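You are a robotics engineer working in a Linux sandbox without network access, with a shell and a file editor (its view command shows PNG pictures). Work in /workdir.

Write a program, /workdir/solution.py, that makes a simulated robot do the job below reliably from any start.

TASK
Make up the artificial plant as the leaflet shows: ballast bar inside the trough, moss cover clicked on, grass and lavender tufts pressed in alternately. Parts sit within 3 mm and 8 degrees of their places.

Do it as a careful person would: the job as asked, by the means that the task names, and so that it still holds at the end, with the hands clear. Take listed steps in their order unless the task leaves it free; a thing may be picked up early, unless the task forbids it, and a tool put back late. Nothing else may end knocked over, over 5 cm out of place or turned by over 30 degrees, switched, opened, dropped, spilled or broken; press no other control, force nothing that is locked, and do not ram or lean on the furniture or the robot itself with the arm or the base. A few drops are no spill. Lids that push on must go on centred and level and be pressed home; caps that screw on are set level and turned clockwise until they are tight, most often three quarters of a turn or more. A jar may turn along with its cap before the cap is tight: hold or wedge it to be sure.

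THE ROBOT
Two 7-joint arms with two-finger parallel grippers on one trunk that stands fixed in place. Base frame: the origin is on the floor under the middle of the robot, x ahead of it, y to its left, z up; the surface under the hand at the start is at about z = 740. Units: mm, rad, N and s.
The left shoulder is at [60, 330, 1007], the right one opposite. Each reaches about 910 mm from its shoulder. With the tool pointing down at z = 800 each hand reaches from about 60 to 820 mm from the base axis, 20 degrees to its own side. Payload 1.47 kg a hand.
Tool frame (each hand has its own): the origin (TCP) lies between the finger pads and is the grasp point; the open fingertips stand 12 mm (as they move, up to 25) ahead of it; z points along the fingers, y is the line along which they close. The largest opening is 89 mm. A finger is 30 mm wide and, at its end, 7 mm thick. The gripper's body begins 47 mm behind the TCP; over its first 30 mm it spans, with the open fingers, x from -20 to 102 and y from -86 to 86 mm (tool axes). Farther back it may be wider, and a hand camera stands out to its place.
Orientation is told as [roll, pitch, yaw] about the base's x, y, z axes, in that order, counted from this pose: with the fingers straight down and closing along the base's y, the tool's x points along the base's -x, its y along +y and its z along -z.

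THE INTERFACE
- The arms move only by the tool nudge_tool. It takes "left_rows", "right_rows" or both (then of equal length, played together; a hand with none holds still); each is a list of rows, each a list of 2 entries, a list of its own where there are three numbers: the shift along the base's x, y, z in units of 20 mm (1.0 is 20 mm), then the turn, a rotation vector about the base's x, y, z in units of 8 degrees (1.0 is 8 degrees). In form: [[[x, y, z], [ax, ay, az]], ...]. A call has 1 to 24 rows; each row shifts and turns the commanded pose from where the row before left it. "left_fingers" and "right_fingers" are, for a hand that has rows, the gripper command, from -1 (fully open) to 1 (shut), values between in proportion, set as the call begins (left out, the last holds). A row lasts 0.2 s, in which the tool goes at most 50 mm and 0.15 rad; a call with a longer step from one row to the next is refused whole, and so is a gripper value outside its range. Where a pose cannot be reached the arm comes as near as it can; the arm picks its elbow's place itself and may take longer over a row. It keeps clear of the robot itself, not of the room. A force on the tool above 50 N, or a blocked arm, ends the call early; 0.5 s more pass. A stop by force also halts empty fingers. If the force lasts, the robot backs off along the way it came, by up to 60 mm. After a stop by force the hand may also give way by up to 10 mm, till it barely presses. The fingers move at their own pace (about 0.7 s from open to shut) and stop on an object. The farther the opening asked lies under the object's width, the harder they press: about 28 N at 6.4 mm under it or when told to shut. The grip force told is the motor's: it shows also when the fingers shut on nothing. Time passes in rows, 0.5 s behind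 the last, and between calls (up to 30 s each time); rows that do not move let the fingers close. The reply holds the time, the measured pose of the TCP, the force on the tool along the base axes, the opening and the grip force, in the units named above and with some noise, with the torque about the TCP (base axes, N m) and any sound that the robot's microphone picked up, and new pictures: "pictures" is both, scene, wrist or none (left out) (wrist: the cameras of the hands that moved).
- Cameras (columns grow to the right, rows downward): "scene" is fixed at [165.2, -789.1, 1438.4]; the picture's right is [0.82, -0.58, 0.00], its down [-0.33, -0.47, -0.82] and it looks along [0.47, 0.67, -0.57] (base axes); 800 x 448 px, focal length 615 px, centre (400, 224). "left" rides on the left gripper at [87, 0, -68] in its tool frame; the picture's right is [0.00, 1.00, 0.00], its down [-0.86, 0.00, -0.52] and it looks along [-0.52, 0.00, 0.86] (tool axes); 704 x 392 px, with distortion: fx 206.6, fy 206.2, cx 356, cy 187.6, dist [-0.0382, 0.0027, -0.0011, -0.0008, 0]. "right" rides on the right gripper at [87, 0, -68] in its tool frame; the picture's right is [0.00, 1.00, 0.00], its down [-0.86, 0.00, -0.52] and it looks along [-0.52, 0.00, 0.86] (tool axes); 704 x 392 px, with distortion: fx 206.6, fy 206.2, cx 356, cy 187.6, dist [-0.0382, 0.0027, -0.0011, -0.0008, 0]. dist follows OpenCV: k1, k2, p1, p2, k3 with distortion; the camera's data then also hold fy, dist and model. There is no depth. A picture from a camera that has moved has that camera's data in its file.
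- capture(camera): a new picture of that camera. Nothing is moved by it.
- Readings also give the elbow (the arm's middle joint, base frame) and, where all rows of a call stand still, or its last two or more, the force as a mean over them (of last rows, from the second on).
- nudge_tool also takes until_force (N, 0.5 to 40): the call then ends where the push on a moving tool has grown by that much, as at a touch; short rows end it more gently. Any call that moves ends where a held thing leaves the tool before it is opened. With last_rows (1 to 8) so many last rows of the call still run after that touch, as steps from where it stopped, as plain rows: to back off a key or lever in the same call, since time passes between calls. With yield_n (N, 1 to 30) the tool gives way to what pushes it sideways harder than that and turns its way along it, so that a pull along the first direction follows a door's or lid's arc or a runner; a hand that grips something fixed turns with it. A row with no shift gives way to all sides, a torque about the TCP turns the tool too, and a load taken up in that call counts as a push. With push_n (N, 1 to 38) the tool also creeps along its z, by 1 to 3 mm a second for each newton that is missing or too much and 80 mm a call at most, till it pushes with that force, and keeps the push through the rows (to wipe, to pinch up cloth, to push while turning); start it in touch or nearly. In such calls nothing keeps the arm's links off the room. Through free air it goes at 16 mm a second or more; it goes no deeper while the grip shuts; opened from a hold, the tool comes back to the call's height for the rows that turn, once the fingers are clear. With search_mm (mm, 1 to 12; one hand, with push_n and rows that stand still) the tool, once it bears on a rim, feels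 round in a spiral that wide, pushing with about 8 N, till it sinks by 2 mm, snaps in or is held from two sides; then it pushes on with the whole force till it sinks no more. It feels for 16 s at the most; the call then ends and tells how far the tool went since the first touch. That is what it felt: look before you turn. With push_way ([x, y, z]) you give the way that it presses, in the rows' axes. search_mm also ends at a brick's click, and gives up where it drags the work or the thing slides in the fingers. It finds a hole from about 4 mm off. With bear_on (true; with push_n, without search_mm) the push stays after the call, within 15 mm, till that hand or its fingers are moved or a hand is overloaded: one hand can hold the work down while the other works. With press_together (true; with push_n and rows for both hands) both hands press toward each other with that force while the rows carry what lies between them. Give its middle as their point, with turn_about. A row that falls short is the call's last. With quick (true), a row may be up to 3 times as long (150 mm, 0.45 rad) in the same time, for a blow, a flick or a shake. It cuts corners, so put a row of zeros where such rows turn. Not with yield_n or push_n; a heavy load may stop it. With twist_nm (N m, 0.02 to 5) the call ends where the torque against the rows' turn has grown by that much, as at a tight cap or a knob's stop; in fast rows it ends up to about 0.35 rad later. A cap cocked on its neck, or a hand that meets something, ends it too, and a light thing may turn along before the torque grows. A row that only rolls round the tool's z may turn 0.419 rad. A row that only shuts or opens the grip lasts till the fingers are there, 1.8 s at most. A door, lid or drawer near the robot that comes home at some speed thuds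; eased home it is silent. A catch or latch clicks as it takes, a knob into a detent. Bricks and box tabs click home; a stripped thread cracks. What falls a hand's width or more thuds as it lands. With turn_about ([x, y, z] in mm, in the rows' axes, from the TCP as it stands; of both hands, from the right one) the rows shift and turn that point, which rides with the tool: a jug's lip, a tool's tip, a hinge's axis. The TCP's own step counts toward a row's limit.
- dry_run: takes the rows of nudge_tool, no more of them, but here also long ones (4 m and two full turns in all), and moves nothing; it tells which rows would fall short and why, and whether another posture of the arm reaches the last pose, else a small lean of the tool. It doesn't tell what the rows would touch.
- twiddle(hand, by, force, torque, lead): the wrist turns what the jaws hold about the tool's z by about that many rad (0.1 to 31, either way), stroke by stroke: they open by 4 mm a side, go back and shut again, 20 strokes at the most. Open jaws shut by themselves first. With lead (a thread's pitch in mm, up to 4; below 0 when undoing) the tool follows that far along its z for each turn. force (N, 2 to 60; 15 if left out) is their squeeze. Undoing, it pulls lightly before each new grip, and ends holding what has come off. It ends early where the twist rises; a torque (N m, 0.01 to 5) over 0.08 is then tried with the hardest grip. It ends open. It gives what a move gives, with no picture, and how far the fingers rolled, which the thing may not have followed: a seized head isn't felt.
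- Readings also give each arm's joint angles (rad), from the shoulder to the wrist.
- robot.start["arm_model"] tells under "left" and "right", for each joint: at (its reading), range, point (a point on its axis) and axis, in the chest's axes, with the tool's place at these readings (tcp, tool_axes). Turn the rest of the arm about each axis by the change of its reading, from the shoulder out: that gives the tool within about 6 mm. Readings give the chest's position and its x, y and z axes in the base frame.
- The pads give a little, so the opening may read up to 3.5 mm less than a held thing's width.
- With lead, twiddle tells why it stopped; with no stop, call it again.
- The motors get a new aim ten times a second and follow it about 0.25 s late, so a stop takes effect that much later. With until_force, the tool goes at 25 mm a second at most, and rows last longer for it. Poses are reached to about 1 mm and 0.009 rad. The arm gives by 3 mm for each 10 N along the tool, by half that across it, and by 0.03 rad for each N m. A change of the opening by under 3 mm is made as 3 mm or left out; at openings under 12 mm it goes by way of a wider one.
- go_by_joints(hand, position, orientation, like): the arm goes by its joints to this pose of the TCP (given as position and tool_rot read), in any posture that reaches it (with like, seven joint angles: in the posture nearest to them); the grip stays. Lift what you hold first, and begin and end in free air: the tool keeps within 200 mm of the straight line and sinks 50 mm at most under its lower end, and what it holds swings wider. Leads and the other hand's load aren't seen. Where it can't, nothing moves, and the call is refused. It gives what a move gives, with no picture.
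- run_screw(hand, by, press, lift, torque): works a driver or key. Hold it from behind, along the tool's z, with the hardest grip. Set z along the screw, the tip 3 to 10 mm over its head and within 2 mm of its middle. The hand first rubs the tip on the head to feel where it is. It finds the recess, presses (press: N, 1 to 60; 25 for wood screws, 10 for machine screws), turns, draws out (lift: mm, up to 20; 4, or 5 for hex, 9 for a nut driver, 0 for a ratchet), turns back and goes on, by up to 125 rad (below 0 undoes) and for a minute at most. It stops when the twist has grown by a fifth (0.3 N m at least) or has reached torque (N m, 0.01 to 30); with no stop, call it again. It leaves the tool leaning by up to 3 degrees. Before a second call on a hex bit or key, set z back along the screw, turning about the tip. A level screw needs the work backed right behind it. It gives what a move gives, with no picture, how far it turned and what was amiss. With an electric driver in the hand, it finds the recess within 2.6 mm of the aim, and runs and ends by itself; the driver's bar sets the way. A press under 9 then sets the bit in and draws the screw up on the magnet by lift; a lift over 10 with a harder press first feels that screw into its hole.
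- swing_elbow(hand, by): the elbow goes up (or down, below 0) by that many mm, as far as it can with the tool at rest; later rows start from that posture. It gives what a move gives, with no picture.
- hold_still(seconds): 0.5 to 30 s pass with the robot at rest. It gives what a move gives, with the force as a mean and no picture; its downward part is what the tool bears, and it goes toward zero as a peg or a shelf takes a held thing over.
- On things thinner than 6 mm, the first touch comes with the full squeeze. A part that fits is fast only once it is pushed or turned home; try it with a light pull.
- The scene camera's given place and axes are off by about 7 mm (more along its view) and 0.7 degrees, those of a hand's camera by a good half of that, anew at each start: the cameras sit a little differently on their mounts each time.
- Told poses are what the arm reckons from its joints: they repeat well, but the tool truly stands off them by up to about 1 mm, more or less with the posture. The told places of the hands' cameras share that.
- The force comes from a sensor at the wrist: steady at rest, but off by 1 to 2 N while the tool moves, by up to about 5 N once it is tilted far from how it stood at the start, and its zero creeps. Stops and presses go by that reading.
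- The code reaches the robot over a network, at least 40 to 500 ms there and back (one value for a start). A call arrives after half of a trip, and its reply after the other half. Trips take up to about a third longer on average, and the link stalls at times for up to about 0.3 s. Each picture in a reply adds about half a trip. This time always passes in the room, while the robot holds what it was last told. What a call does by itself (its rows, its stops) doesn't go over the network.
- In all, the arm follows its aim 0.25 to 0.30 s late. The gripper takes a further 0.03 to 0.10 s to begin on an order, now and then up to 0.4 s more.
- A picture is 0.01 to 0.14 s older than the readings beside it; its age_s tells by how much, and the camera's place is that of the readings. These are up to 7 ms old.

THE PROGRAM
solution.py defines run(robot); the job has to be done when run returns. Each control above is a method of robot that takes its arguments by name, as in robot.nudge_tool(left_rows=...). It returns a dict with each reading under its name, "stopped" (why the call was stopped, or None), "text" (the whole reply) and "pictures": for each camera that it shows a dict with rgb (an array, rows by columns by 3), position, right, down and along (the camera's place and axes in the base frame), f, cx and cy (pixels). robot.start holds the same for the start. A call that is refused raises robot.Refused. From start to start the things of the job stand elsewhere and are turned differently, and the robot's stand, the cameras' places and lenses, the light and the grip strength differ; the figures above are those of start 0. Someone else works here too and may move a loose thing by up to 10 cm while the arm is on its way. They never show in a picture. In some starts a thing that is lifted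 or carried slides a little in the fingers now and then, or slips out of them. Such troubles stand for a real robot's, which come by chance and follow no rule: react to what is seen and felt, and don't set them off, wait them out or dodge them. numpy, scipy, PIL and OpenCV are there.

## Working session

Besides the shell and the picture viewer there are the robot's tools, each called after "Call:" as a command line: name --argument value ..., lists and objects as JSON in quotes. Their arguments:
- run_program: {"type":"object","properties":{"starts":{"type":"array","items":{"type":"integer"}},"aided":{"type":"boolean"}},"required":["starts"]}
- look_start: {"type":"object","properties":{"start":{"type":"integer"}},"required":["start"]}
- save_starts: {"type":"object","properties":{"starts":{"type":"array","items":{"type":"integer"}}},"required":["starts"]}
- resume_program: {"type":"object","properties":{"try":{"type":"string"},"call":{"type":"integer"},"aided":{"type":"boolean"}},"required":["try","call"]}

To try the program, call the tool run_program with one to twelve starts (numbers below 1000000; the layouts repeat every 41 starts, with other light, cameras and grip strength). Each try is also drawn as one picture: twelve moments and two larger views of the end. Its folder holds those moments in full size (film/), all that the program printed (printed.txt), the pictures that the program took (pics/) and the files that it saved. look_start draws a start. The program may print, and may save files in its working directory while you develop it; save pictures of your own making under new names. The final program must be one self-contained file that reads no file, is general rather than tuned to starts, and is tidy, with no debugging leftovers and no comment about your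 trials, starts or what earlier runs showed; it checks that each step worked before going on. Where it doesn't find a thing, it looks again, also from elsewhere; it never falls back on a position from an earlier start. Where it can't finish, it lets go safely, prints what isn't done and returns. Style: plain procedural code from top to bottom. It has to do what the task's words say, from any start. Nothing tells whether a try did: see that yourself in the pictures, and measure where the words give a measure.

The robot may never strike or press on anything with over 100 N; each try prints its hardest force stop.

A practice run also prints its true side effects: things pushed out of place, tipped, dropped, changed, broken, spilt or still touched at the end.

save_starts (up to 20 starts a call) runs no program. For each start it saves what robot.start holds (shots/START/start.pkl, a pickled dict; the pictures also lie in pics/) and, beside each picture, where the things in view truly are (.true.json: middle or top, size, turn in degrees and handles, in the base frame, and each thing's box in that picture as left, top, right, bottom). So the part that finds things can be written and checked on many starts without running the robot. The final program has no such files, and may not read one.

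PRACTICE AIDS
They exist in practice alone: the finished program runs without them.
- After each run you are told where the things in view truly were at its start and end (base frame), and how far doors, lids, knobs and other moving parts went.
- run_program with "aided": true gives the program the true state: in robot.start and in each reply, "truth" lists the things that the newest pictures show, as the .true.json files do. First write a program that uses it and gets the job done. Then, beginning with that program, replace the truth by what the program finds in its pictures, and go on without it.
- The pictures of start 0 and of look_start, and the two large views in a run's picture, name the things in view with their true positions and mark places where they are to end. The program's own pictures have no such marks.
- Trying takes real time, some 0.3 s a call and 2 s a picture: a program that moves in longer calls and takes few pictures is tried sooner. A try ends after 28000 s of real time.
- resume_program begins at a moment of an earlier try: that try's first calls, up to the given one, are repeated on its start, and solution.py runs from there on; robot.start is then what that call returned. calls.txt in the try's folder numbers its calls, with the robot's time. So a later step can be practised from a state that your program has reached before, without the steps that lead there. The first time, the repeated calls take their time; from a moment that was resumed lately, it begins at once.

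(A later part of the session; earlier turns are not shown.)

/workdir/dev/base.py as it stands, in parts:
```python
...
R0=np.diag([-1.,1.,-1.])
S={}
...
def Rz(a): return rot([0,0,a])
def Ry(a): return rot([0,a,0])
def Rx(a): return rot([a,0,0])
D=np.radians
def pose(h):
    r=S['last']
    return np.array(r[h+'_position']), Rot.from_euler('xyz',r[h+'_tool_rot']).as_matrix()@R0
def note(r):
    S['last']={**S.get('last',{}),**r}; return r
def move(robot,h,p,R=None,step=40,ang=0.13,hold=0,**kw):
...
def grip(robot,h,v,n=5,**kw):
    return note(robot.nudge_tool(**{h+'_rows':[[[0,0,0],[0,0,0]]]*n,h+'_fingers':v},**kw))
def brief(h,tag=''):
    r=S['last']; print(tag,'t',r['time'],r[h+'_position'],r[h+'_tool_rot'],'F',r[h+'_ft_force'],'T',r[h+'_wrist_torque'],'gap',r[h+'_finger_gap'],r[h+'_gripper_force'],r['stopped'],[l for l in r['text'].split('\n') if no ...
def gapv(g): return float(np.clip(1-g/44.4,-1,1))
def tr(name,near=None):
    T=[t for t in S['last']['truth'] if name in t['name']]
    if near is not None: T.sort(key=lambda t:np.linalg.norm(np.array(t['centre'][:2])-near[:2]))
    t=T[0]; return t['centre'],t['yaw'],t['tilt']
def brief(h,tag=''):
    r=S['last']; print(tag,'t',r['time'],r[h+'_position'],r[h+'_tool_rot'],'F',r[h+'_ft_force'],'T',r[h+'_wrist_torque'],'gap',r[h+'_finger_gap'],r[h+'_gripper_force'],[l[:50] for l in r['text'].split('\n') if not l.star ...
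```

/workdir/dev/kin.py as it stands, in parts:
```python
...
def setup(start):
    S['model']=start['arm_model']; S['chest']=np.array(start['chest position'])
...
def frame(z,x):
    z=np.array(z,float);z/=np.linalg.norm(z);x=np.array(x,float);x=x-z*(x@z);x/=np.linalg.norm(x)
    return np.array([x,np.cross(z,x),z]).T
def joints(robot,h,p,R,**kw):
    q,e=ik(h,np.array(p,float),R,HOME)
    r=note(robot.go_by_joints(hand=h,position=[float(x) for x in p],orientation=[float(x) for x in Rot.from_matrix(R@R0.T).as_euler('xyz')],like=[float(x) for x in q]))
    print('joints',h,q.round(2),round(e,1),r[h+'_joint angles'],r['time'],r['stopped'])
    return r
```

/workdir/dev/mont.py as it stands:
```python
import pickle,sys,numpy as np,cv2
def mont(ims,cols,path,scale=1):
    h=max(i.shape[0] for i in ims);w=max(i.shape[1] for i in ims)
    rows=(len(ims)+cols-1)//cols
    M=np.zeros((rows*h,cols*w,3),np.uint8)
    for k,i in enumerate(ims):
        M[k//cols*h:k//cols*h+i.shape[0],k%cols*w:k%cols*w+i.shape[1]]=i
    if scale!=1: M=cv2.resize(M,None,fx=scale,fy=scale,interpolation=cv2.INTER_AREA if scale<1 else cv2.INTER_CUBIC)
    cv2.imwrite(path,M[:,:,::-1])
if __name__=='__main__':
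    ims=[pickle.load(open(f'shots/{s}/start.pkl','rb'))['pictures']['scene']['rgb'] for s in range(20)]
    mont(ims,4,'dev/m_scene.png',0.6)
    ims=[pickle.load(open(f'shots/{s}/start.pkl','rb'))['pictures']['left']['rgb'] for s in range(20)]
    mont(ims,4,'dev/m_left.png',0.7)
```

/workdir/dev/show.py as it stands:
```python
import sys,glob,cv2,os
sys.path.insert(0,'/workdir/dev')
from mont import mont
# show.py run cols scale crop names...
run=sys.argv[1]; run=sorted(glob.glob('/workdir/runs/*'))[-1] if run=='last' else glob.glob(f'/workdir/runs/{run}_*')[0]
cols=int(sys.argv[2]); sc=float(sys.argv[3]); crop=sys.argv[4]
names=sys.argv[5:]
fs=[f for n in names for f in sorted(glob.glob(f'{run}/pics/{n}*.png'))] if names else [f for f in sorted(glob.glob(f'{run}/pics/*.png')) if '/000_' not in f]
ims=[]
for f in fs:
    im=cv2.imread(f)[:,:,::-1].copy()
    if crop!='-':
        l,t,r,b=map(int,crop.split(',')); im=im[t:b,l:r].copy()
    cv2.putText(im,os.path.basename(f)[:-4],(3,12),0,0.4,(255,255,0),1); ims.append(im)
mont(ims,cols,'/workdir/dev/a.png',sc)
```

```bash
cd /workdir; d=$(ls -d runs/* | tail -1); echo $d; head -22 $d/printed.txt| cut -c1-200 ; python3 dev/show.py last 4 0.9 150,0,600,392
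```

```text
runs/008_start0
joints right [-0.12  0.73  0.01  1.19 -0.01  1.22 -1.36] 0.0 [-0.117, 0.731, 0.007, 1.183, -0.005, 1.23, -1.365] 2.7 None
 t 5.4 [714.3, -403.5, 788.3] [0.002, 0.0, -1.885] F [0.1, 0.0, 0.1] T [0.0, 0.01, 0.0] gap 54.7 0.0 []
bar t 7.8 [714.1, -403.4, 788.5] [0.003, 0.0, -1.885] F [-0.1, 0.0, -0.2] T [-0.04, 0.0, 0.0] gap 30.0 28.0 []
 t 9.7 [714.0, -402.9, 869.9] [0.002, 0.0, -1.885] F [0.0, 0.1, -3.7] T [-0.02, 0.01, 0.0] gap 30.0 28.7 []
 t 13.1 [589.3, -122.8, 869.8] [0.0, -0.002, -3.136] F [0.0, -0.1, -3.7] T [0.02, 0.01, 0.0] gap 30.0 27.9 []
([590.0, -123.0, 835.0], -180.0, 0)
 t 15.1 [589.1, -122.9, 812.5] [0.0, 0.0, 3.138] F [0.2, 0.0, -3.4] T [0.0, 0.02, 0.0] gap 30.0 28.1 []
([590.0, -123.0, 778.0], 180.0, 0) ([589.0, -123.0, 765.0], 0.0, 0)
 t 16.8 [589.3, -122.8, 807.1] [0.0, 0.0, 3.136] F [0.3, -0.2, -2.8] T [0.04, -0.01, 0.0] gap 30.0 27.6 ['stopped in row 5 (right hand): the force on the to']
([590.0, -123.0, 773.0], 180.0, 0) ([589.0, -123.0, 765.0], 0.0, 0)
 t 18.7 [589.2, -122.8, 807.0] [0.0, 0.0, 3.136] F [0.1, 0.0, 0.0] T [0.01, 0.02, 0.0] gap 32.9 0.2 []
([591.0, -122.0, 758.0], -179.0, 0) ([589.0, -122.0, 765.0], 0.0, 0)
([591.0, -122.0, 758.0], -179.0, 0) ([589.0, -122.0, 765.0], 0.0, 0)
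 t 33.8 [589.6, -122.5, 812.6] [0.0, -0.002, -3.135] F [0.4, 0.6, -0.2] T [0.0, -0.02, 0.0] gap 58.1 28.4 ['stopped in row 7 (right hand): the force on the to']
([589.0, -123.0, 792.0], 0.0, 0) ([589.0, -122.0, 765.0], 0.0, 0)
push t 37.1 [591.7, -121.8, 809.2] [-0.002, 0.009, -3.138] F [-11.6, -3.6, 28.9] T [-0.19, 0.27, -0.04] gap 58.1 28.2 ['heard: snap']
([591.0, -122.0, 791.0], 0.0, 0) ([591.0, -122.0, 765.0], 0.0, 0)
([591.0, -122.0, 791.0], 0.0, 0) ([591.0, -122.0, 765.0], 0.0, 0) ([592.0, -122.0, 758.0], -179.0, 0)
joints left [ 0.11 -0.18 -0.02  2.44 -0.    0.88 -1.36] 0.0 [0.122, -0.18, -0.033, 2.44, -0.005, 0.885, -1.351] 46.1 None
 t 51.1 [447.5, 295.3, 766.7] [-0.007, 0.0, 1.686] F [0.3, 0.0, 0.1] T [-0.02, 0.05, 0.0] gap 13.9 27.8 []
([445.0, 322.0, 753.0], -163.0, 80)
 t 52.8 [446.6, 295.0, 900.3] [-0.007, 0.0, 1.686] F [0.2, 0.2, 0.1] T [-0.04, 0.03, -0.01] gap 13.7 28.0 []
```

View /workdir/dev/a.png

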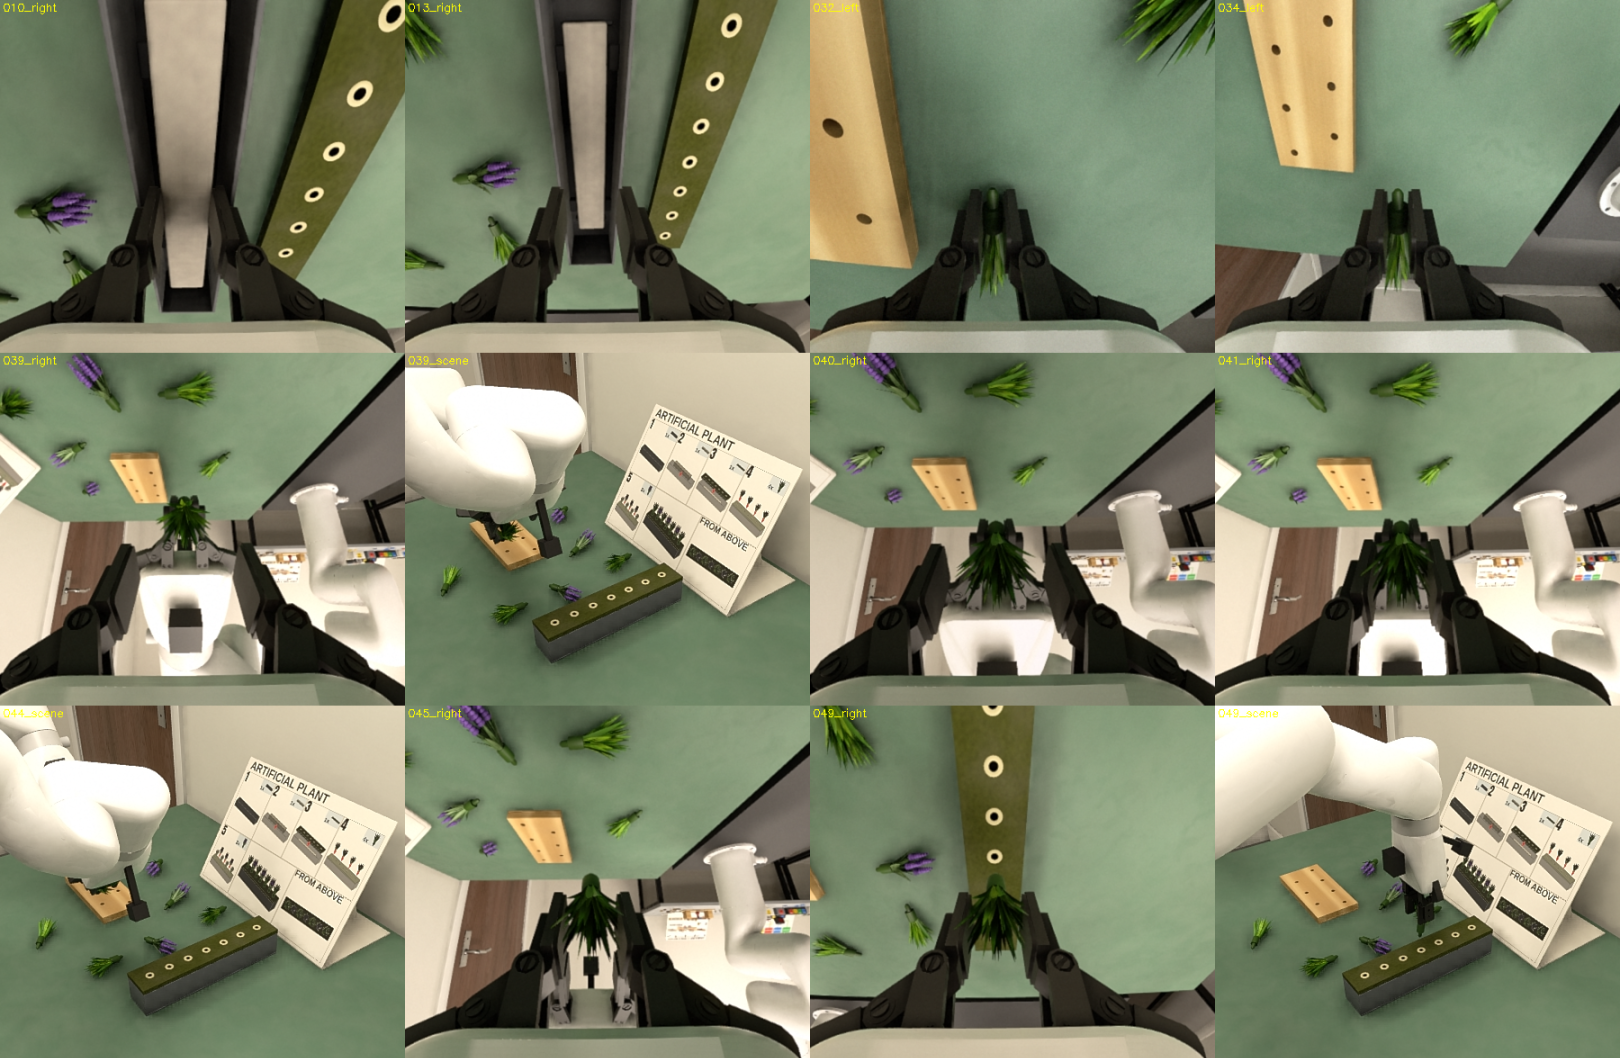

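```bash
cd /workdir; cat dev/base.py dev/kin.py > solution.py; cat >> solution.py <<'E'
def run(robot):
    note(robot.start); h='right'; c=np.array([589,-123])
    print(robot.start.keys())
    R=Ry(D(7.5))@Rz(D(-180))@R0
    move(robot,h,[591,-122,890],R,pictures='scene'); brief(h); print(tr('grass',c))
    t=tr('grass',c)[0]; p=pose(h)[0]+[591-t[0],-122-t[1],0]
    p[2]=875
    move(robot,h,p,R); brief(h); print(tr('grass',c))
    p[2]=850
    r=move(robot,h,p,R,step=1.5,until_force=1.5,pictures='both'); brief(h); print(tr('grass',c))
    for k in range(10):
        r=note(robot.nudge_tool(right_rows=[[[0,0,-1/20],[0,0,0]]]+[[[0,0,0],[0,0,0]]]*2)); brief(h); print(tr('grass',c))
        if 'snap' in r['text'] or r['right_ft_force'][2]>25: break
    grip(robot,h,gapv(50)); print(tr('grass',c))
    move(robot,h,pose(h)[0]+[0,0,70],pictures='both'); print(tr('grass',c))
E
```

```text
(no output)
```

Call:
resume_program --try "008_start0" --call 38 --aided true

```text
start 0: the program ran to its end; ended at 100 s after 15 calls; force stops 0; side effects: none; picture: runs/009_start0/film.png
truly, at the start (base frame, mm): plant trough middle [589.0, -123.0, 765.0], turned 0.0 degrees; ballast bar middle [714.0, -403.0, 754.0], turned -108.0 degrees; moss cover middle [574.0, -228.0, 748.0], turned -1.0 degrees; grass tuft middle [444.0, 322.0, 753.0], turned -173.0 degrees; lavender tuft middle [557.0, -2.0, 753.0], turned 3.0 degrees; grass tuft middle [441.0, 6.0, 753.0], turned -74.0 degrees; lavender tuft middle [672.0, 123.0, 753.0], turned 113.0 degrees; grass tuft middle [704.0, 20.0, 753.0], turned -71.0 degrees; lavender tuft middle [705.0, 271.0, 753.0], turned -50.0 degrees; grass tuft middle [385.0, 171.0, 753.0], turned 137.0 degrees; tuft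 rack middle [550.0, 245.0, 748.0], turned -90.0 degrees
truly, at the end (base frame, mm): plant trough middle [591.0, -122.0, 765.0], turned 0.0 degrees; ballast bar middle [592.0, -122.0, 758.0], turned -179.0 degrees; moss cover middle [591.0, -122.0, 791.0], turned 0.0 degrees; grass tuft middle [540.0, -80.0, 753.0], turned -113.0 degrees; lavender tuft middle [545.0, 1.0, 753.0], turned 5.0 degrees; grass tuft middle [441.0, 6.0, 753.0], turned -74.0 degrees; lavender tuft middle [672.0, 123.0, 753.0], turned 113.0 degrees; grass tuft middle [704.0, 20.0, 753.0], turned -71.0 degrees; lavender tuft middle [705.0, 271.0, 753.0], turned -50.0 degrees; grass tuft middle [385.0, 171.0, 753.0], turned 137.0 degrees; tuft rack middle [550.0, 245.0, 748.0], turned -90.0 degrees; leaflet middle [869.0, -30.0, 873.0], turned -90.0 degrees
me', 'left_position', 'left_tool_rot', 'left_ft_force', 'left_wrist_torque', 'left_finger_gap', 'left_gripper_force', 'left_joint angles', 'left_elbow', 'right_position', 'right_tool_rot', 'right_ft_force', 'right_wrist_torque', 'right_finger_gap', 'right_gripper_force', 'right_joint angles', 'right_elbow', "right joints allow a turn about the tool's z of", 'chest position', 'chest axes', 'truth', 'pictures', 'arm_model'])
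 t 78.7 [591.5, -122.8, 890.6] [0.004, -0.134, -3.136] F [-0.2, 0.2, 0.0] T [-0.03, -0.02, 0.02] gap 31.7 27.3 []
([593.0, -123.0, 866.0], 134.0, 16)
 t 80.0 [588.8, -121.4, 874.7] [-0.003, -0.129, 3.138] F [-0.2, 0.2, -0.1] T [-0.03, -0.02, 0.01] gap 31.7 27.3 []
([590.0, -122.0, 850.0], 134.0, 16)
 t 82.2 [589.1, -121.3, 867.9] [-0.003, -0.129, 3.138] F [-0.1, 0.1, 0.4] T [-0.02, -0.03, 0.01] gap 31.7 27.4 ['stopped in row 7 (right hand): the force on the to']
([591.0, -121.0, 843.0], 134.0, 16)
 t 83.8 [589.1, -121.3, 867.8] [-0.002, -0.129, 3.138] F [-0.2, -0.1, 2.6] T [-0.02, 0.04, 0.01] gap 31.7 27.5 []
([591.0, -121.0, 843.0], 134.0, 16)
 t 85.1 [589.3, -121.2, 867.8] [-0.002, -0.131, 3.138] F [-0.8, -0.4, 4.2] T [-0.02, 0.07, 0.01] gap 31.7 28.0 []
([591.0, -121.0, 843.0], 134.0, 16)
 t 86.5 [589.5, -121.2, 867.8] [-0.002, -0.131, 3.14] F [-1.3, -0.5, 6.1] T [-0.05, 0.12, 0.01] gap 31.7 27.8 []
([591.0, -121.0, 843.0], 134.0, 16)
 t 87.9 [590.1, -121.2, 867.7] [-0.002, -0.129, 3.138] F [-1.0, -0.7, 7.1] T [-0.05, 0.13, 0.01] gap 31.7 28.3 []
([592.0, -121.0, 843.0], 134.0, 17)
 t 89.3 [590.0, -121.2, 867.7] [-0.003, -0.126, 3.138] F [-0.4, -0.4, 8.1] T [-0.06, 0.11, 0.02] gap 31.7 27.9 []
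([592.0, -121.0, 843.0], 134.0, 17)
 t 90.7 [590.5, -121.2, 867.5] [-0.003, -0.126, 3.138] F [-0.3, -0.5, 9.3] T [-0.07, 0.11, 0.02] gap 31.7 27.7 []
([592.0, -121.0, 843.0], 133.0, 17)
 t 92.1 [591.1, -121.1, 867.4] [-0.003, -0.126, 3.138] F [-0.3, -0.5, 9.4] T [-0.05, 0.1, 0.01] gap 31.7 27.8 []
([592.0, -121.0, 843.0], 133.0, 17)
 t 93.5 [591.8, -121.1, 866.9] [-0.005, -0.121, 3.138] F [0.8, -0.3, 10.0] T [-0.05, 0.04, 0.02] gap 31.7 27.8 []
([593.0, -121.0, 842.0], 133.0, 18)
 t 95.0 [592.1, -121.1, 866.8] [-0.005, -0.121, 3.138] F [0.7, -0.4, 11.3] T [-0.05, 0.08, 0.02] gap 31.7 27.2 []
([593.0, -121.0, 842.0], 133.0, 19)
 t 96.3 [593.1, -121.1, 866.4] [-0.005, -0.119, 3.138] F [1.2, -0.3, 12.1] T [-0.07, 0.05, 0.02] gap 31.7 28.3 []
([594.0, -121.0, 842.0], 133.0, 19)
([540.0, -80.0, 753.0], -116.0, 80)
([540.0, -80.0, 753.0], -113.0, 80)
```

```bash
cd /workdir; cat dev/base.py dev/kin.py > solution.py; cat >> solution.py <<'E'
def run(robot):
    note(robot.start); h='right'; c=np.array([589,-123])
    R=Ry(D(-8))@Rz(D(-180))@R0
    move(robot,h,[585,-122,890],R,pictures='scene'); brief(h); print(tr('grass',c))
    t=tr('grass',c)[0]; p=pose(h)[0]+[591-t[0],-122-t[1],0]
    p[2]=875
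    move(robot,h,p,R); brief(h); print(tr('grass',c))
    p[2]=850
    r=move(robot,h,p,R,step=1.5,until_force=1.5,pictures='both'); brief(h); print(tr('grass',c))
    for k in range(12):
        r=note(robot.nudge_tool(right_rows=[[[0,0,-1/20],[0,0,0]]]+[[[0,0,0],[0,0,0]]]*2)); brief(h); print(tr('grass',c))
        if 'heard' in r['text'] or r['right_ft_force'][2]>25: break
    grip(robot,h,gapv(50)); print(tr('grass',c))
    move(robot,h,pose(h)[0]+[0,0,70],pictures='both'); print(tr('grass',c))
E
```

```text
(no output)
```

Call:
resume_program --try "008_start0" --call 38 --aided true

```text
start 0: the program ran to its end; ended at 105 s after 17 calls; force stops 0; side effects: none; picture: runs/010_start0/film.png
truly, at the start (base frame, mm): plant trough middle [589.0, -123.0, 765.0], turned 0.0 degrees; ballast bar middle [714.0, -403.0, 754.0], turned -108.0 degrees; moss cover middle [574.0, -228.0, 748.0], turned -1.0 degrees; grass tuft middle [444.0, 322.0, 753.0], turned -173.0 degrees; lavender tuft middle [557.0, -2.0, 753.0], turned 3.0 degrees; grass tuft middle [441.0, 6.0, 753.0], turned -74.0 degrees; lavender tuft middle [672.0, 123.0, 753.0], turned 113.0 degrees; grass tuft middle [704.0, 20.0, 753.0], turned -71.0 degrees; lavender tuft middle [705.0, 271.0, 753.0], turned -50.0 degrees; grass tuft middle [385.0, 171.0, 753.0], turned 137.0 degrees; tuft rack middle [550.0, 245.0, 748.0], turned -90.0 degrees
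truly, at the end (base frame, mm): plant trough middle [591.0, -122.0, 765.0], turned 0.0 degrees; ballast bar middle [592.0, -122.0, 758.0], turned -179.0 degrees; moss cover middle [591.0, -122.0, 791.0], turned 0.0 degrees; grass tuft middle [591.0, -122.0, 832.0], turned 135.0 degrees; lavender tuft middle [557.0, -2.0, 753.0], turned 3.0 degrees; grass tuft middle [441.0, 6.0, 753.0], turned -74.0 degrees; lavender tuft middle [672.0, 123.0, 753.0], turned 113.0 degrees; grass tuft middle [704.0, 20.0, 753.0], turned -71.0 degrees; lavender tuft middle [705.0, 271.0, 753.0], turned -50.0 degrees; grass tuft middle [385.0, 171.0, 753.0], turned 137.0 degrees; tuft rack middle [550.0, 245.0, 748.0], turned -90.0 degrees; leaflet middle [869.0, -30.0, 873.0], turned -90.0 degrees
 t 78.7 [584.8, -123.0, 889.5] [0.002, 0.136, -3.14] F [-0.3, 0.2, 0.1] T [-0.02, -0.02, 0.01] gap 31.7 27.9 []
([593.0, -123.0, 866.0], 135.0, 1)
 t 79.8 [582.9, -121.1, 875.3] [0.002, 0.136, -3.14] F [0.0, 0.3, 0.4] T [-0.04, 0.01, 0.0] gap 31.7 27.8 []
([591.0, -121.0, 852.0], 135.0, 1)
 t 82.8 [583.2, -122.3, 862.0] [-0.007, 0.139, -3.142] F [-0.3, 0.1, 0.1] T [-0.02, -0.03, 0.0] gap 31.7 28.5 ['stopped in row 11 (right hand): the force on the t']
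([591.0, -122.0, 838.0], 135.0, 1)
 t 84.3 [583.2, -122.1, 860.9] [-0.007, 0.139, -3.142] F [-0.2, 0.0, 0.1] T [0.01, -0.02, 0.01] gap 31.7 28.0 []
([591.0, -122.0, 837.0], 135.0, 1)
 t 85.8 [583.2, -122.2, 859.7] [-0.007, 0.139, -3.142] F [-0.1, 0.1, 0.1] T [-0.01, -0.01, 0.0] gap 31.7 27.9 []
([591.0, -122.0, 836.0], 135.0, 1)
 t 87.2 [582.9, -122.5, 858.7] [-0.007, 0.139, -3.142] F [-0.2, 0.1, 0.3] T [-0.01, -0.02, 0.01] gap 31.7 27.8 []
([591.0, -122.0, 835.0], 135.0, 1)
 t 88.5 [583.1, -122.2, 857.9] [-0.007, 0.139, -3.142] F [-0.1, 0.1, 0.2] T [-0.02, 0.0, 0.0] gap 31.7 28.0 []
([591.0, -122.0, 834.0], 135.0, 1)
 t 90.1 [583.4, -122.4, 856.7] [-0.007, 0.139, -3.142] F [-0.2, 0.0, 0.3] T [-0.01, -0.02, 0.01] gap 31.7 28.0 []
([591.0, -122.0, 833.0], 135.0, 1)
 t 91.6 [583.1, -122.4, 855.9] [-0.007, 0.139, -3.142] F [-0.4, 0.3, 0.8] T [-0.04, -0.04, 0.0] gap 31.7 28.2 []
([591.0, -122.0, 832.0], 135.0, 1)
 t 93.0 [583.1, -122.3, 855.9] [-0.005, 0.142, -3.142] F [-0.7, 0.0, 2.7] T [-0.04, -0.03, 0.0] gap 31.7 27.4 []
([591.0, -122.0, 832.0], 135.0, 1)
 t 94.4 [583.1, -122.3, 855.9] [-0.005, 0.142, -3.142] F [-1.2, -0.3, 4.3] T [-0.06, -0.01, 0.0] gap 31.7 28.0 []
([591.0, -122.0, 832.0], 135.0, 1)
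 t 95.8 [583.2, -122.2, 855.9] [-0.005, 0.142, -3.142] F [-2.1, -0.5, 5.7] T [-0.1, 0.01, 0.0] gap 31.7 28.3 []
([591.0, -122.0, 832.0], 135.0, 1)
 t 97.2 [583.2, -122.1, 855.9] [-0.002, 0.143, -3.14] F [-3.0, -0.6, 7.5] T [-0.14, 0.06, -0.01] gap 31.7 27.9 []
([591.0, -122.0, 832.0], 135.0, 0)
 t 98.6 [583.3, -122.0, 855.9] [-0.002, 0.143, -3.14] F [-3.7, -1.1, 8.9] T [-0.16, 0.05, -0.01] gap 31.7 27.4 []
([592.0, -122.0, 832.0], 135.0, 1)
 t 100.0 [583.4, -122.1, 855.8] [-0.003, 0.147, -3.14] F [-3.3, -0.5, 10.1] T [-0.12, 0.04, -0.01] gap 31.7 27.8 []
([592.0, -122.0, 832.0], 135.0, 1)
([591.0, -122.0, 832.0], 135.0, 0)
([591.0, -122.0, 832.0], 135.0, 0)
```

```bash
cd /workdir; cat dev/base.py dev/kin.py > solution.py; cat >> solution.py <<'E'
def run(robot):
    note(robot.start); h='right'; c=np.array([589,-123])
    R=Ry(D(-8))@Rz(D(-180))@R0
    move(robot,h,[585,-122,890],R,pictures='scene')
    t=tr('grass',c)[0]; p=pose(h)[0]+[591-t[0],-122-t[1],0]
    p[2]=875
    move(robot,h,p,R); brief(h); print(tr('grass',c))
    p[2]=850
    r=move(robot,h,p,R,step=1.5,until_force=5); brief(h); print(tr('grass',c))
    for k in range(12):
        r=note(robot.nudge_tool(right_rows=[[[0,0,-2/20],[0,0,0]]]+[[[0,0,0],[0,0,0]]]*2)); brief(h); print(tr('grass',c))
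        if 'heard' in r['text'] or r['right_ft_force'][2]>30: break
    grip(robot,h,gapv(40)); brief(h); print(tr('grass',c))
    move(robot,h,[583,-122,856],R);grip(robot,h,1);
    for k in range(6):
        r=note(robot.nudge_tool(right_rows=[[[0,0,1/20],[0,0,0]]]+[[[0,0,0],[0,0,0]]]*2)); brief(h); print(tr('grass',c))
    grip(robot,h,gapv(50)); print(tr('grass',c))
    move(robot,h,pose(h)[0]+[0,0,70],pictures='both'); print(tr('grass',c))
    move(robot,h,[500,-300,950],Rz(D(-90))@R0)
    move(robot,h,[590,-230,830],Rz(D(-90))@Ry(D(-5))@R0,pictures='wrist')
    move(robot,h,[500,-300,950],Rz(D(-90))@R0)
    joints(robot,h,[590,-200,900],Rz(D(90))@Ry(D(-30))@R0)
    move(robot,h,[590,-160,815],Rz(D(90))@Ry(D(-40))@R0,fingers=-1,pictures='wrist')
E
```

```text
(no output)
```

Call:
resume_program --try "008_start0" --call 38 --aided true

```text
start 0: the program crashed; ended at 125 s after 29 calls; force stops 0; side effects: none; picture: runs/011_start0/film.png
truly, at the start (base frame, mm): plant trough middle [589.0, -123.0, 765.0], turned 0.0 degrees; ballast bar middle [714.0, -403.0, 754.0], turned -108.0 degrees; moss cover middle [574.0, -228.0, 748.0], turned -1.0 degrees; grass tuft middle [444.0, 322.0, 753.0], turned -173.0 degrees; lavender tuft middle [557.0, -2.0, 753.0], turned 3.0 degrees; grass tuft middle [441.0, 6.0, 753.0], turned -74.0 degrees; lavender tuft middle [672.0, 123.0, 753.0], turned 113.0 degrees; grass tuft middle [704.0, 20.0, 753.0], turned -71.0 degrees; lavender tuft middle [705.0, 271.0, 753.0], turned -50.0 degrees; grass tuft middle [385.0, 171.0, 753.0], turned 137.0 degrees; tuft rack middle [550.0, 245.0, 748.0], turned -90.0 degrees
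truly, at the end (base frame, mm): plant trough middle [592.0, -122.0, 765.0], turned 0.0 degrees; moss cover middle [592.0, -122.0, 791.0], turned 0.0 degrees; grass tuft middle [591.0, -123.0, 832.0], turned 135.0 degrees; lavender tuft middle [557.0, -2.0, 753.0], turned 3.0 degrees; grass tuft middle [441.0, 6.0, 753.0], turned -74.0 degrees; lavender tuft middle [672.0, 123.0, 753.0], turned 113.0 degrees; grass tuft middle [704.0, 20.0, 753.0], turned -71.0 degrees; lavender tuft middle [705.0, 271.0, 753.0], turned -50.0 degrees; grass tuft middle [385.0, 171.0, 753.0], turned 137.0 degrees; tuft rack middle [550.0, 245.0, 748.0], turned -90.0 degrees
4, 3.14] F [-3.6, -2.5, 21.4] T [-0.15, -0.09, -0.02] gap 31.7 27.7 []
([594.0, -122.0, 833.0], 135.0, 4)
 t 96.5 [588.4, -121.6, 855.6] [-0.009, 0.167, 3.14] F [-2.8, -1.9, 23.1] T [-0.12, -0.12, -0.01] gap 31.7 27.2 []
([595.0, -122.0, 833.0], 135.0, 5)
 t 97.8 [589.0, -121.2, 855.2] [-0.009, 0.171, 3.14] F [-4.1, -2.8, 26.0] T [-0.17, -0.16, -0.01] gap 31.7 27.9 []
([596.0, -121.0, 833.0], 135.0, 6)
 t 99.3 [589.2, -121.0, 855.2] [-0.01, 0.173, 3.142] F [-4.6, -2.6, 27.4] T [-0.15, -0.18, -0.01] gap 31.7 28.4 []
([596.0, -121.0, 833.0], 135.0, 6)
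 t 100.8 [589.7, -120.4, 855.0] [-0.012, 0.178, 3.14] F [-5.1, -2.0, 29.8] T [-0.1, -0.21, -0.03] gap 31.7 27.5 []
([596.0, -121.0, 833.0], 135.0, 6)
 t 103.2 [589.9, -120.9, 854.2] [-0.012, 0.178, 3.142] F [-0.1, 0.3, 0.0] T [-0.04, 0.0, 0.0] gap 40.1 0.1 []
([592.0, -121.0, 832.0], 135.0, 0)
 t 107.5 [576.5, -123.9, 834.4] [0.003, 0.102, -3.138] F [-0.3, 2.7, 0.0] T [0.05, 0.03, 0.04] gap 33.1 23.5 []
([592.0, -123.0, 835.0], 135.0, 1)
 t 108.9 [576.3, -123.0, 835.1] [0.004, 0.103, -3.14] F [-0.3, 2.5, 0.1] T [0.05, -0.01, 0.04] gap 33.1 23.9 []
([592.0, -123.0, 836.0], 135.0, 1)
 t 110.3 [576.4, -123.4, 836.1] [0.004, 0.104, -3.14] F [0.8, 2.7, -0.9] T [0.05, -0.03, 0.04] gap 33.1 24.3 []
([592.0, -123.0, 837.0], 135.0, 1)
 t 111.8 [576.3, -123.1, 837.8] [0.006, 0.103, -3.14] F [-0.3, 1.1, -0.3] T [-0.03, 0.0, 0.01] gap 33.1 24.1 []
([592.0, -123.0, 839.0], 135.0, 1)
 t 113.2 [576.0, -123.3, 838.5] [0.004, 0.104, -3.138] F [1.2, 2.1, -0.6] T [0.06, -0.05, 0.03] gap 33.1 23.6 []
([591.0, -123.0, 840.0], 135.0, 1)
 t 114.6 [575.8, -123.5, 839.3] [0.006, 0.103, -3.14] F [0.1, 1.1, -0.5] T [-0.03, -0.01, 0.01] gap 33.1 23.9 []
([591.0, -123.0, 840.0], 135.0, 1)
([591.0, -123.0, 832.0], 135.0, 0)
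([591.0, -123.0, 832.0], 135.0, 0)
Traceback (most recent call last):
  File "solution.py", line 94, in run
    joints(robot,h,[590,-200,900],Rz(D(90))@Ry(D(-30))@R0)
    ~~~~~~^^^^^^^^^^^^^^^^^^^^^^^^^^^^^^^^^^^^^^^^^^^^^^^^
  File "solution.py", line 69, in joints
    q,e=ik(h,np.array(p,float),R,HOME)
        ~~^^^^^^^^^^^^^^^^^^^^^^^^^^^^
  File "solution.py", line 49, in ik
    q=np.array(q0,float); lim=np.array(S['model'][h]['range'])
                                       ~^^^^^^^^^
KeyError: 'model'
```

```bash
cd /workdir; head -24 runs/011_start0/printed.txt | cut -c1-170; python3 dev/show.py last 2 1 -
```

```text
 t 79.8 [582.9, -121.1, 875.3] [0.002, 0.136, -3.14] F [0.0, 0.3, 0.4] T [-0.04, 0.01, 0.0] gap 31.7 27.8 []
([591.0, -121.0, 852.0], 135.0, 1)
 t 83.9 [583.1, -122.3, 855.9] [-0.007, 0.139, -3.142] F [-0.1, 0.0, 0.6] T [0.01, -0.03, 0.01] gap 31.7 28.5 ['stopped in row 17 (right hand): the force on the t']
([591.0, -122.0, 832.0], 135.0, 1)
 t 85.3 [583.2, -122.2, 855.9] [-0.005, 0.141, -3.142] F [-1.6, -0.5, 3.5] T [-0.05, 0.01, 0.0] gap 31.7 28.0 []
([591.0, -122.0, 832.0], 135.0, 1)
 t 86.7 [583.3, -122.1, 855.9] [-0.004, 0.141, -3.142] F [-3.2, -1.2, 6.7] T [-0.11, 0.07, 0.0] gap 31.7 28.0 []
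([591.0, -122.0, 832.0], 135.0, 1)
 t 88.1 [583.3, -122.0, 855.8] [-0.003, 0.145, -3.14] F [-3.7, -0.9, 9.4] T [-0.08, 0.05, 0.0] gap 31.7 28.3 []
([591.0, -122.0, 832.0], 135.0, 1)
 t 89.5 [583.8, -121.9, 855.7] [-0.003, 0.148, -3.14] F [-4.8, -1.5, 12.3] T [-0.1, 0.04, -0.01] gap 31.7 27.8 []
([592.0, -122.0, 832.0], 135.0, 1)
 t 90.9 [585.8, -121.9, 855.7] [-0.005, 0.154, -3.142] F [-4.2, -1.7, 14.2] T [-0.1, 0.01, -0.01] gap 31.7 27.8 []
([593.0, -122.0, 832.0], 135.0, 3)
 t 92.3 [586.2, -121.7, 855.6] [-0.005, 0.157, 3.142] F [-3.9, -2.3, 16.7] T [-0.12, -0.04, -0.01] gap 31.7 28.2 []
([593.0, -122.0, 832.0], 135.0, 3)
 t 93.7 [586.6, -121.7, 855.6] [-0.007, 0.16, 3.142] F [-3.2, -1.7, 18.7] T [-0.09, -0.08, -0.01] gap 31.7 28.3 []
([594.0, -122.0, 832.0], 135.0, 4)
 t 95.1 [587.1, -121.5, 855.5] [-0.007, 0.164, 3.14] F [-3.6, -2.5, 21.4] T [-0.15, -0.09, -0.02] gap 31.7 27.7 []
([594.0, -122.0, 833.0], 135.0, 4)
 t 96.5 [588.4, -121.6, 855.6] [-0.009, 0.167, 3.14] F [-2.8, -1.9, 23.1] T [-0.12, -0.12, -0.01] gap 31.7 27.2 []
([595.0, -122.0, 833.0], 135.0, 5)
 t 97.8 [589.0, -121.2, 855.2] [-0.009, 0.171, 3.14] F [-4.1, -2.8, 26.0] T [-0.17, -0.16, -0.01] gap 31.7 27.9 []
([596.0, -121.0, 833.0], 135.0, 6)
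```

View /workdir/dev/a.png

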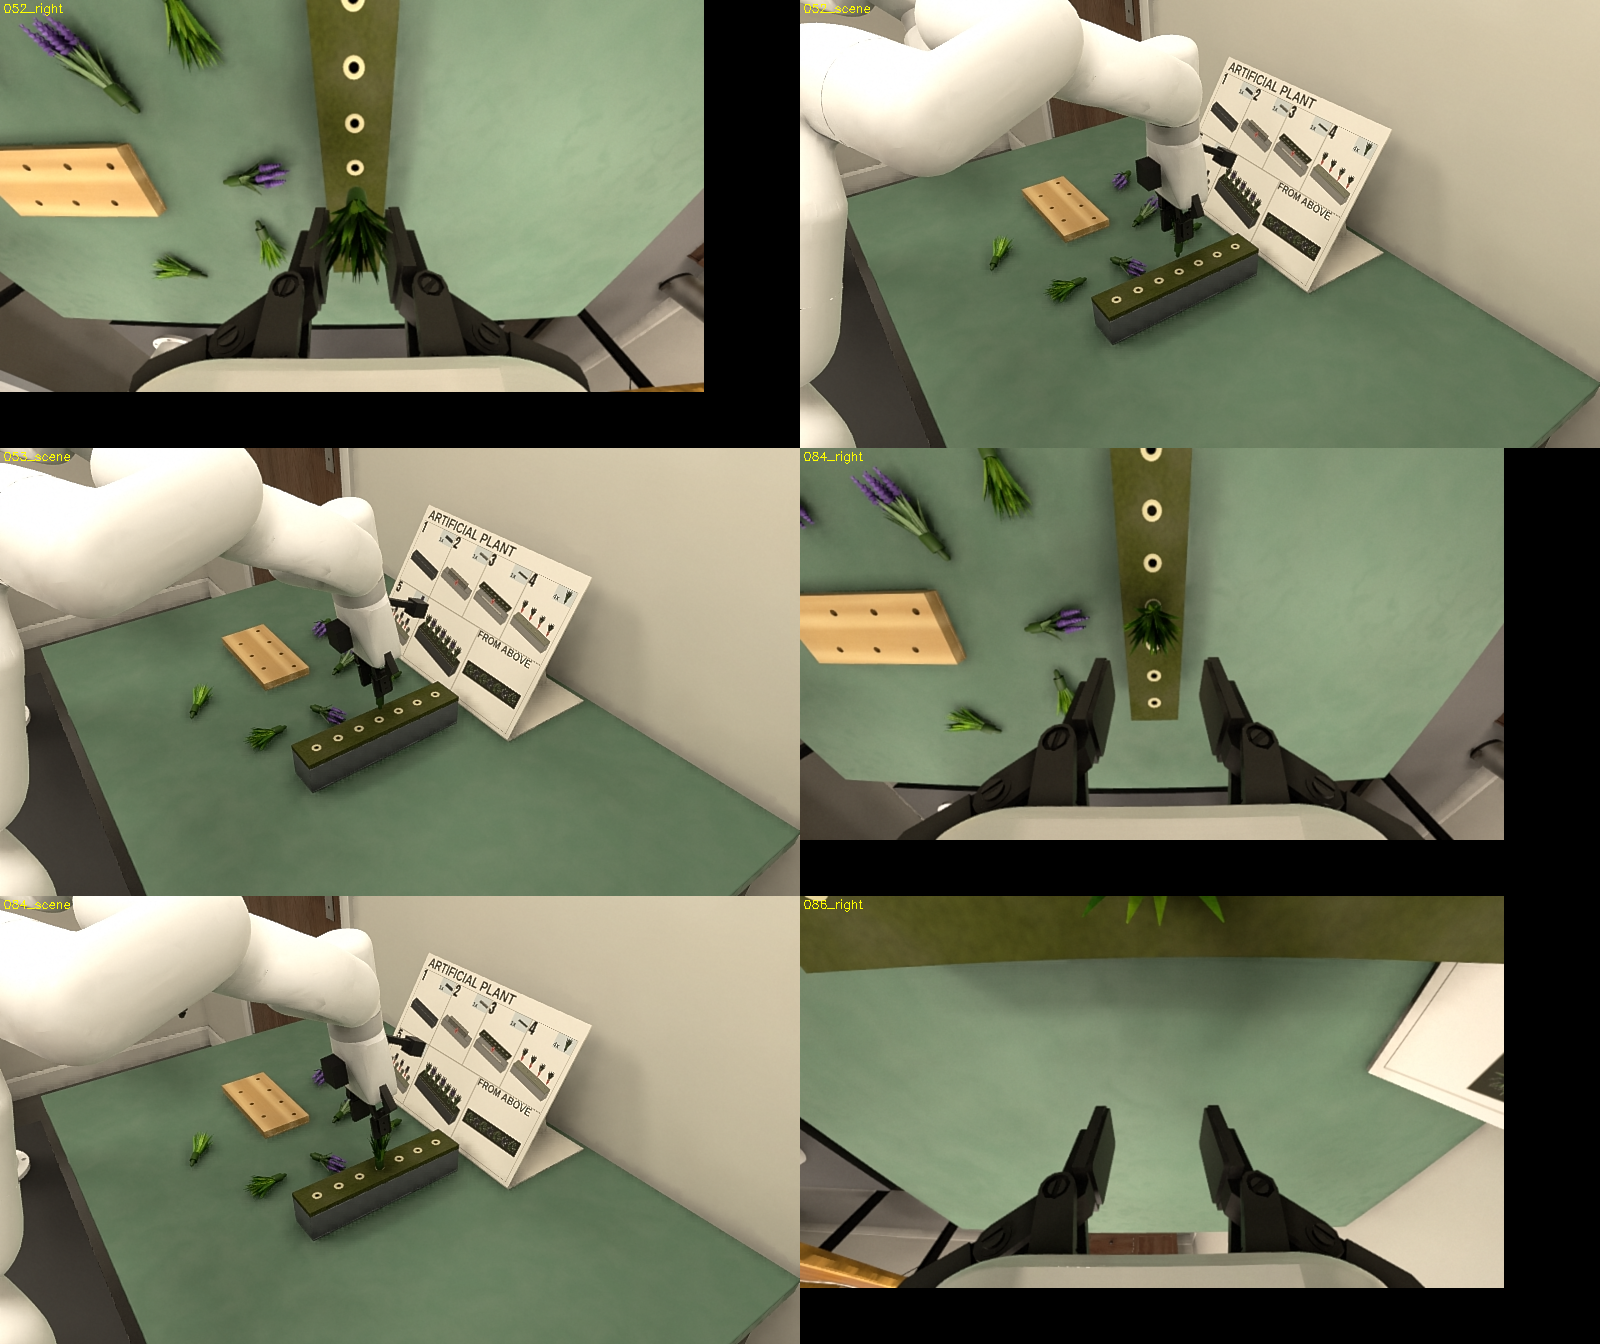

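```bash
cd /workdir; cat dev/base.py dev/kin.py > solution.py; cat >> solution.py <<'E'
def step(robot,h,d,n=2,**kw):
    return note(robot.nudge_tool(**{h+'_rows':[[list(np.array(d)/20),[0,0,0]]]+[[[0,0,0],[0,0,0]]]*n},**kw))
def run(robot):
    note(robot.start); setup(robot.start); h='right'; c=np.array([552,-123])
    R=Ry(D(-8))@Rz(D(-180))@R0
    move(robot,h,[546,-122,890],R,pictures='scene')
    t=tr('grass',c)[0]; p=pose(h)[0]+[552-t[0],-122-t[1],0]
    p[2]=875
    move(robot,h,p,R); brief(h); print(tr('grass',c))
    p[2]=850
    r=move(robot,h,p,R,step=1.5,until_force=3); brief(h); print(tr('grass',c))
    for k in range(12):
        r=step(robot,h,[0,0,-1.5]); brief(h); print(tr('grass',c))
        if 'heard' in r['text'] or r['right_ft_force'][2]>30: break
    for k in range(k//2+5):
        r=step(robot,h,[0,0,3]); brief(h); print(tr('grass',c))
    grip(robot,h,gapv(50)); print(tr('grass',c))
    move(robot,h,pose(h)[0]+[0,0,70],pictures='both'); print(tr('grass',c))
E
```

```text
(no output)
```

Call:
resume_program --try "008_start0" --call 38 --aided true

```text
start 0: the program ran to its end; ended at 119 s after 27 calls; force stops 0; side effects: none; picture: runs/012_start0/film.png
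truly, at the start (base frame, mm): plant trough middle [589.0, -123.0, 765.0], turned 0.0 degrees; ballast bar middle [714.0, -403.0, 754.0], turned -108.0 degrees; moss cover middle [574.0, -228.0, 748.0], turned -1.0 degrees; grass tuft middle [444.0, 322.0, 753.0], turned -173.0 degrees; lavender tuft middle [557.0, -2.0, 753.0], turned 3.0 degrees; grass tuft middle [441.0, 6.0, 753.0], turned -74.0 degrees; lavender tuft middle [672.0, 123.0, 753.0], turned 113.0 degrees; grass tuft middle [704.0, 20.0, 753.0], turned -71.0 degrees; lavender tuft middle [705.0, 271.0, 753.0], turned -50.0 degrees; grass tuft middle [385.0, 171.0, 753.0], turned 137.0 degrees; tuft rack middle [550.0, 245.0, 748.0], turned -90.0 degrees
truly, at the end (base frame, mm): plant trough middle [578.0, -122.0, 765.0], turned 0.0 degrees; ballast bar middle [579.0, -121.0, 758.0], turned -179.0 degrees; moss cover middle [578.0, -122.0, 791.0], turned 0.0 degrees; grass tuft middle [539.0, -122.0, 832.0], turned 135.0 degrees; lavender tuft middle [557.0, -2.0, 753.0], turned 3.0 degrees; grass tuft middle [441.0, 6.0, 753.0], turned -74.0 degrees; lavender tuft middle [672.0, 123.0, 753.0], turned 113.0 degrees; grass tuft middle [704.0, 20.0, 753.0], turned -71.0 degrees; lavender tuft middle [705.0, 271.0, 753.0], turned -50.0 degrees; grass tuft middle [385.0, 171.0, 753.0], turned 137.0 degrees; tuft rack middle [550.0, 245.0, 748.0], turned -90.0 degrees; leaflet middle [869.0, -30.0, 873.0], turned -90.0 degrees
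.5] T [-0.02, 0.0, 0.0] gap 31.7 27.7 []
([552.0, -122.0, 834.0], 135.0, 0)
 t 92.3 [543.8, -121.7, 857.0] [0.0, 0.145, 3.138] F [-1.5, -0.7, 3.6] T [-0.05, 0.02, 0.0] gap 31.7 28.0 []
([552.0, -122.0, 834.0], 135.0, 0)
 t 93.7 [544.0, -121.6, 857.0] [0.0, 0.145, 3.138] F [-2.2, -1.2, 5.5] T [-0.06, 0.07, 0.0] gap 31.7 27.7 []
([552.0, -122.0, 833.0], 135.0, 0)
 t 95.1 [544.2, -121.5, 856.9] [0.0, 0.147, 3.138] F [-3.8, -1.8, 8.8] T [-0.11, 0.11, -0.01] gap 31.7 27.5 []
([553.0, -122.0, 833.0], 135.0, 0)
 t 96.5 [544.8, -121.3, 856.8] [0.0, 0.148, 3.138] F [-4.3, -2.1, 10.2] T [-0.13, 0.08, -0.01] gap 31.7 27.9 []
([553.0, -122.0, 833.0], 135.0, 1)
 t 97.8 [545.0, -121.1, 856.7] [0.002, 0.15, 3.137] F [-4.2, -2.8, 11.5] T [-0.19, 0.06, -0.02] gap 31.7 28.2 []
([553.0, -121.0, 833.0], 135.0, 1)
 t 99.3 [545.0, -121.6, 855.9] [0.0, 0.155, 3.137] F [-4.1, -2.7, 12.7] T [-0.14, -0.05, -0.01] gap 31.7 27.6 ['heard: snap']
([553.0, -122.0, 832.0], 135.0, 1)
 t 100.8 [545.1, -121.7, 855.9] [-0.002, 0.153, 3.137] F [-1.4, -1.1, 7.5] T [-0.09, -0.12, -0.02] gap 31.7 27.8 []
([553.0, -122.0, 832.0], 135.0, 1)
 t 102.2 [545.1, -121.7, 855.9] [-0.002, 0.153, 3.137] F [1.5, 0.1, 2.6] T [-0.04, -0.18, -0.02] gap 31.7 28.1 []
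([553.0, -122.0, 832.0], 135.0, 1)
 t 103.6 [544.7, -121.6, 856.0] [0.0, 0.148, 3.138] F [2.0, -0.7, 0.2] T [-0.05, -0.16, -0.03] gap 31.7 27.9 []
([553.0, -122.0, 832.0], 135.0, 1)
 t 105.8 [544.5, -121.5, 859.2] [0.0, 0.143, 3.14] F [0.2, 0.3, -0.1] T [-0.04, 0.04, 0.03] gap 31.7 28.1 []
([552.0, -122.0, 836.0], 135.0, 1)
 t 107.1 [544.6, -121.8, 862.6] [0.0, 0.138, 3.138] F [-0.2, 0.1, 0.0] T [-0.04, 0.21, -0.01] gap 31.7 27.6 []
([552.0, -122.0, 839.0], 135.0, 2)
 t 108.5 [544.3, -121.9, 864.6] [0.0, 0.138, 3.138] F [-0.3, 0.1, 0.1] T [-0.03, 0.2, 0.0] gap 31.7 28.3 []
([552.0, -122.0, 841.0], 135.0, 3)
 t 110.0 [544.2, -122.0, 867.8] [0.0, 0.14, 3.138] F [-0.5, 0.3, -0.1] T [-0.05, 0.15, -0.01] gap 31.7 28.3 []
([551.0, -122.0, 844.0], 135.0, 4)
 t 111.3 [544.2, -122.2, 871.1] [0.0, 0.138, 3.138] F [-0.2, 0.3, -0.1] T [-0.05, 0.18, 0.0] gap 31.7 27.3 []
([551.0, -122.0, 847.0], 135.0, 5)
 t 113.5 [544.5, -121.2, 875.0] [-0.002, 0.138, 3.138] F [-0.2, 0.4, 0.1] T [-0.05, 0.22, 0.0] gap 31.7 28.0 []
([551.0, -122.0, 851.0], 135.0, 5)
 t 114.9 [544.4, -121.5, 878.0] [-0.002, 0.138, 3.138] F [-0.3, 0.2, 0.0] T [-0.03, 0.2, 0.0] gap 31.7 27.6 []
([551.0, -122.0, 854.0], 135.0, 6)
([539.0, -122.0, 832.0], 135.0, 0)
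([539.0, -122.0, 832.0], 135.0, 0)
```

```bash
cd /workdir; cat dev/base.py dev/kin.py > solution.py; cat >> solution.py <<'E'
def run(robot):
    note(robot.start); setup(robot.start); h='left'
    c=np.array([444,322.]); a=np.array([np.cos(D(97)),np.sin(D(97))]); R=Rz(D(97))@R0
    joints(robot,h,[*(c-27*a),900],R)
    move(robot,h,[*(c-27*a),800],R,fingers=gapv(44),pictures='wrist')
    for s,z in [(18,767),(18,766),(14,767),(22,767),(26,767),(30,767),(45,767),(65,767),(65,774)]:
        c=np.array(tr('grass',c)[0][:2]); p=c+(s-45)*a
        move(robot,h,[*p,800],R)
        move(robot,h,[*p,z],R,hold=1,step=15); o=[tr('grass',c)]
        grip(robot,h,1,n=6); o.append(tr('grass',c)); g=S['last']['left_finger_gap']
        move(robot,h,[*p,800],R); o.append(tr('grass',c))
        note(robot.hold_still(seconds=10)); o.append(tr('grass',c))
        move(robot,h,[*p,800],Rx(D(30))@R);move(robot,h,[*p,800],Rx(D(-30))@R);move(robot,h,[*p,800],R); o.append(tr('grass',c))
        print(s,z,g,S['last']['left_finger_gap'],' '.join(f'{[int(v) for v in x[0]]} {x[2]}' for x in o))
        move(robot,h,[*p,z+2],R,hold=1,step=15)
        grip(robot,h,gapv(44),n=4)
    move(robot,h,[*c,950])
    # look at the right hand
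    joints(robot,'right',[450,-120,950],Rz(D(180))@R0)
    joints(robot,'left',[520,130,1010],frame([0,-np.cos(D(31)),-np.sin(D(31))],[0,0,-1]))
    r=robot.capture(camera='left')
    move(robot,'right',[450,-120,950],Rz(D(90))@R0,fingers=gapv(14)); r=robot.capture(camera='left'); brief('right')
E
```

```text
(no output)
```

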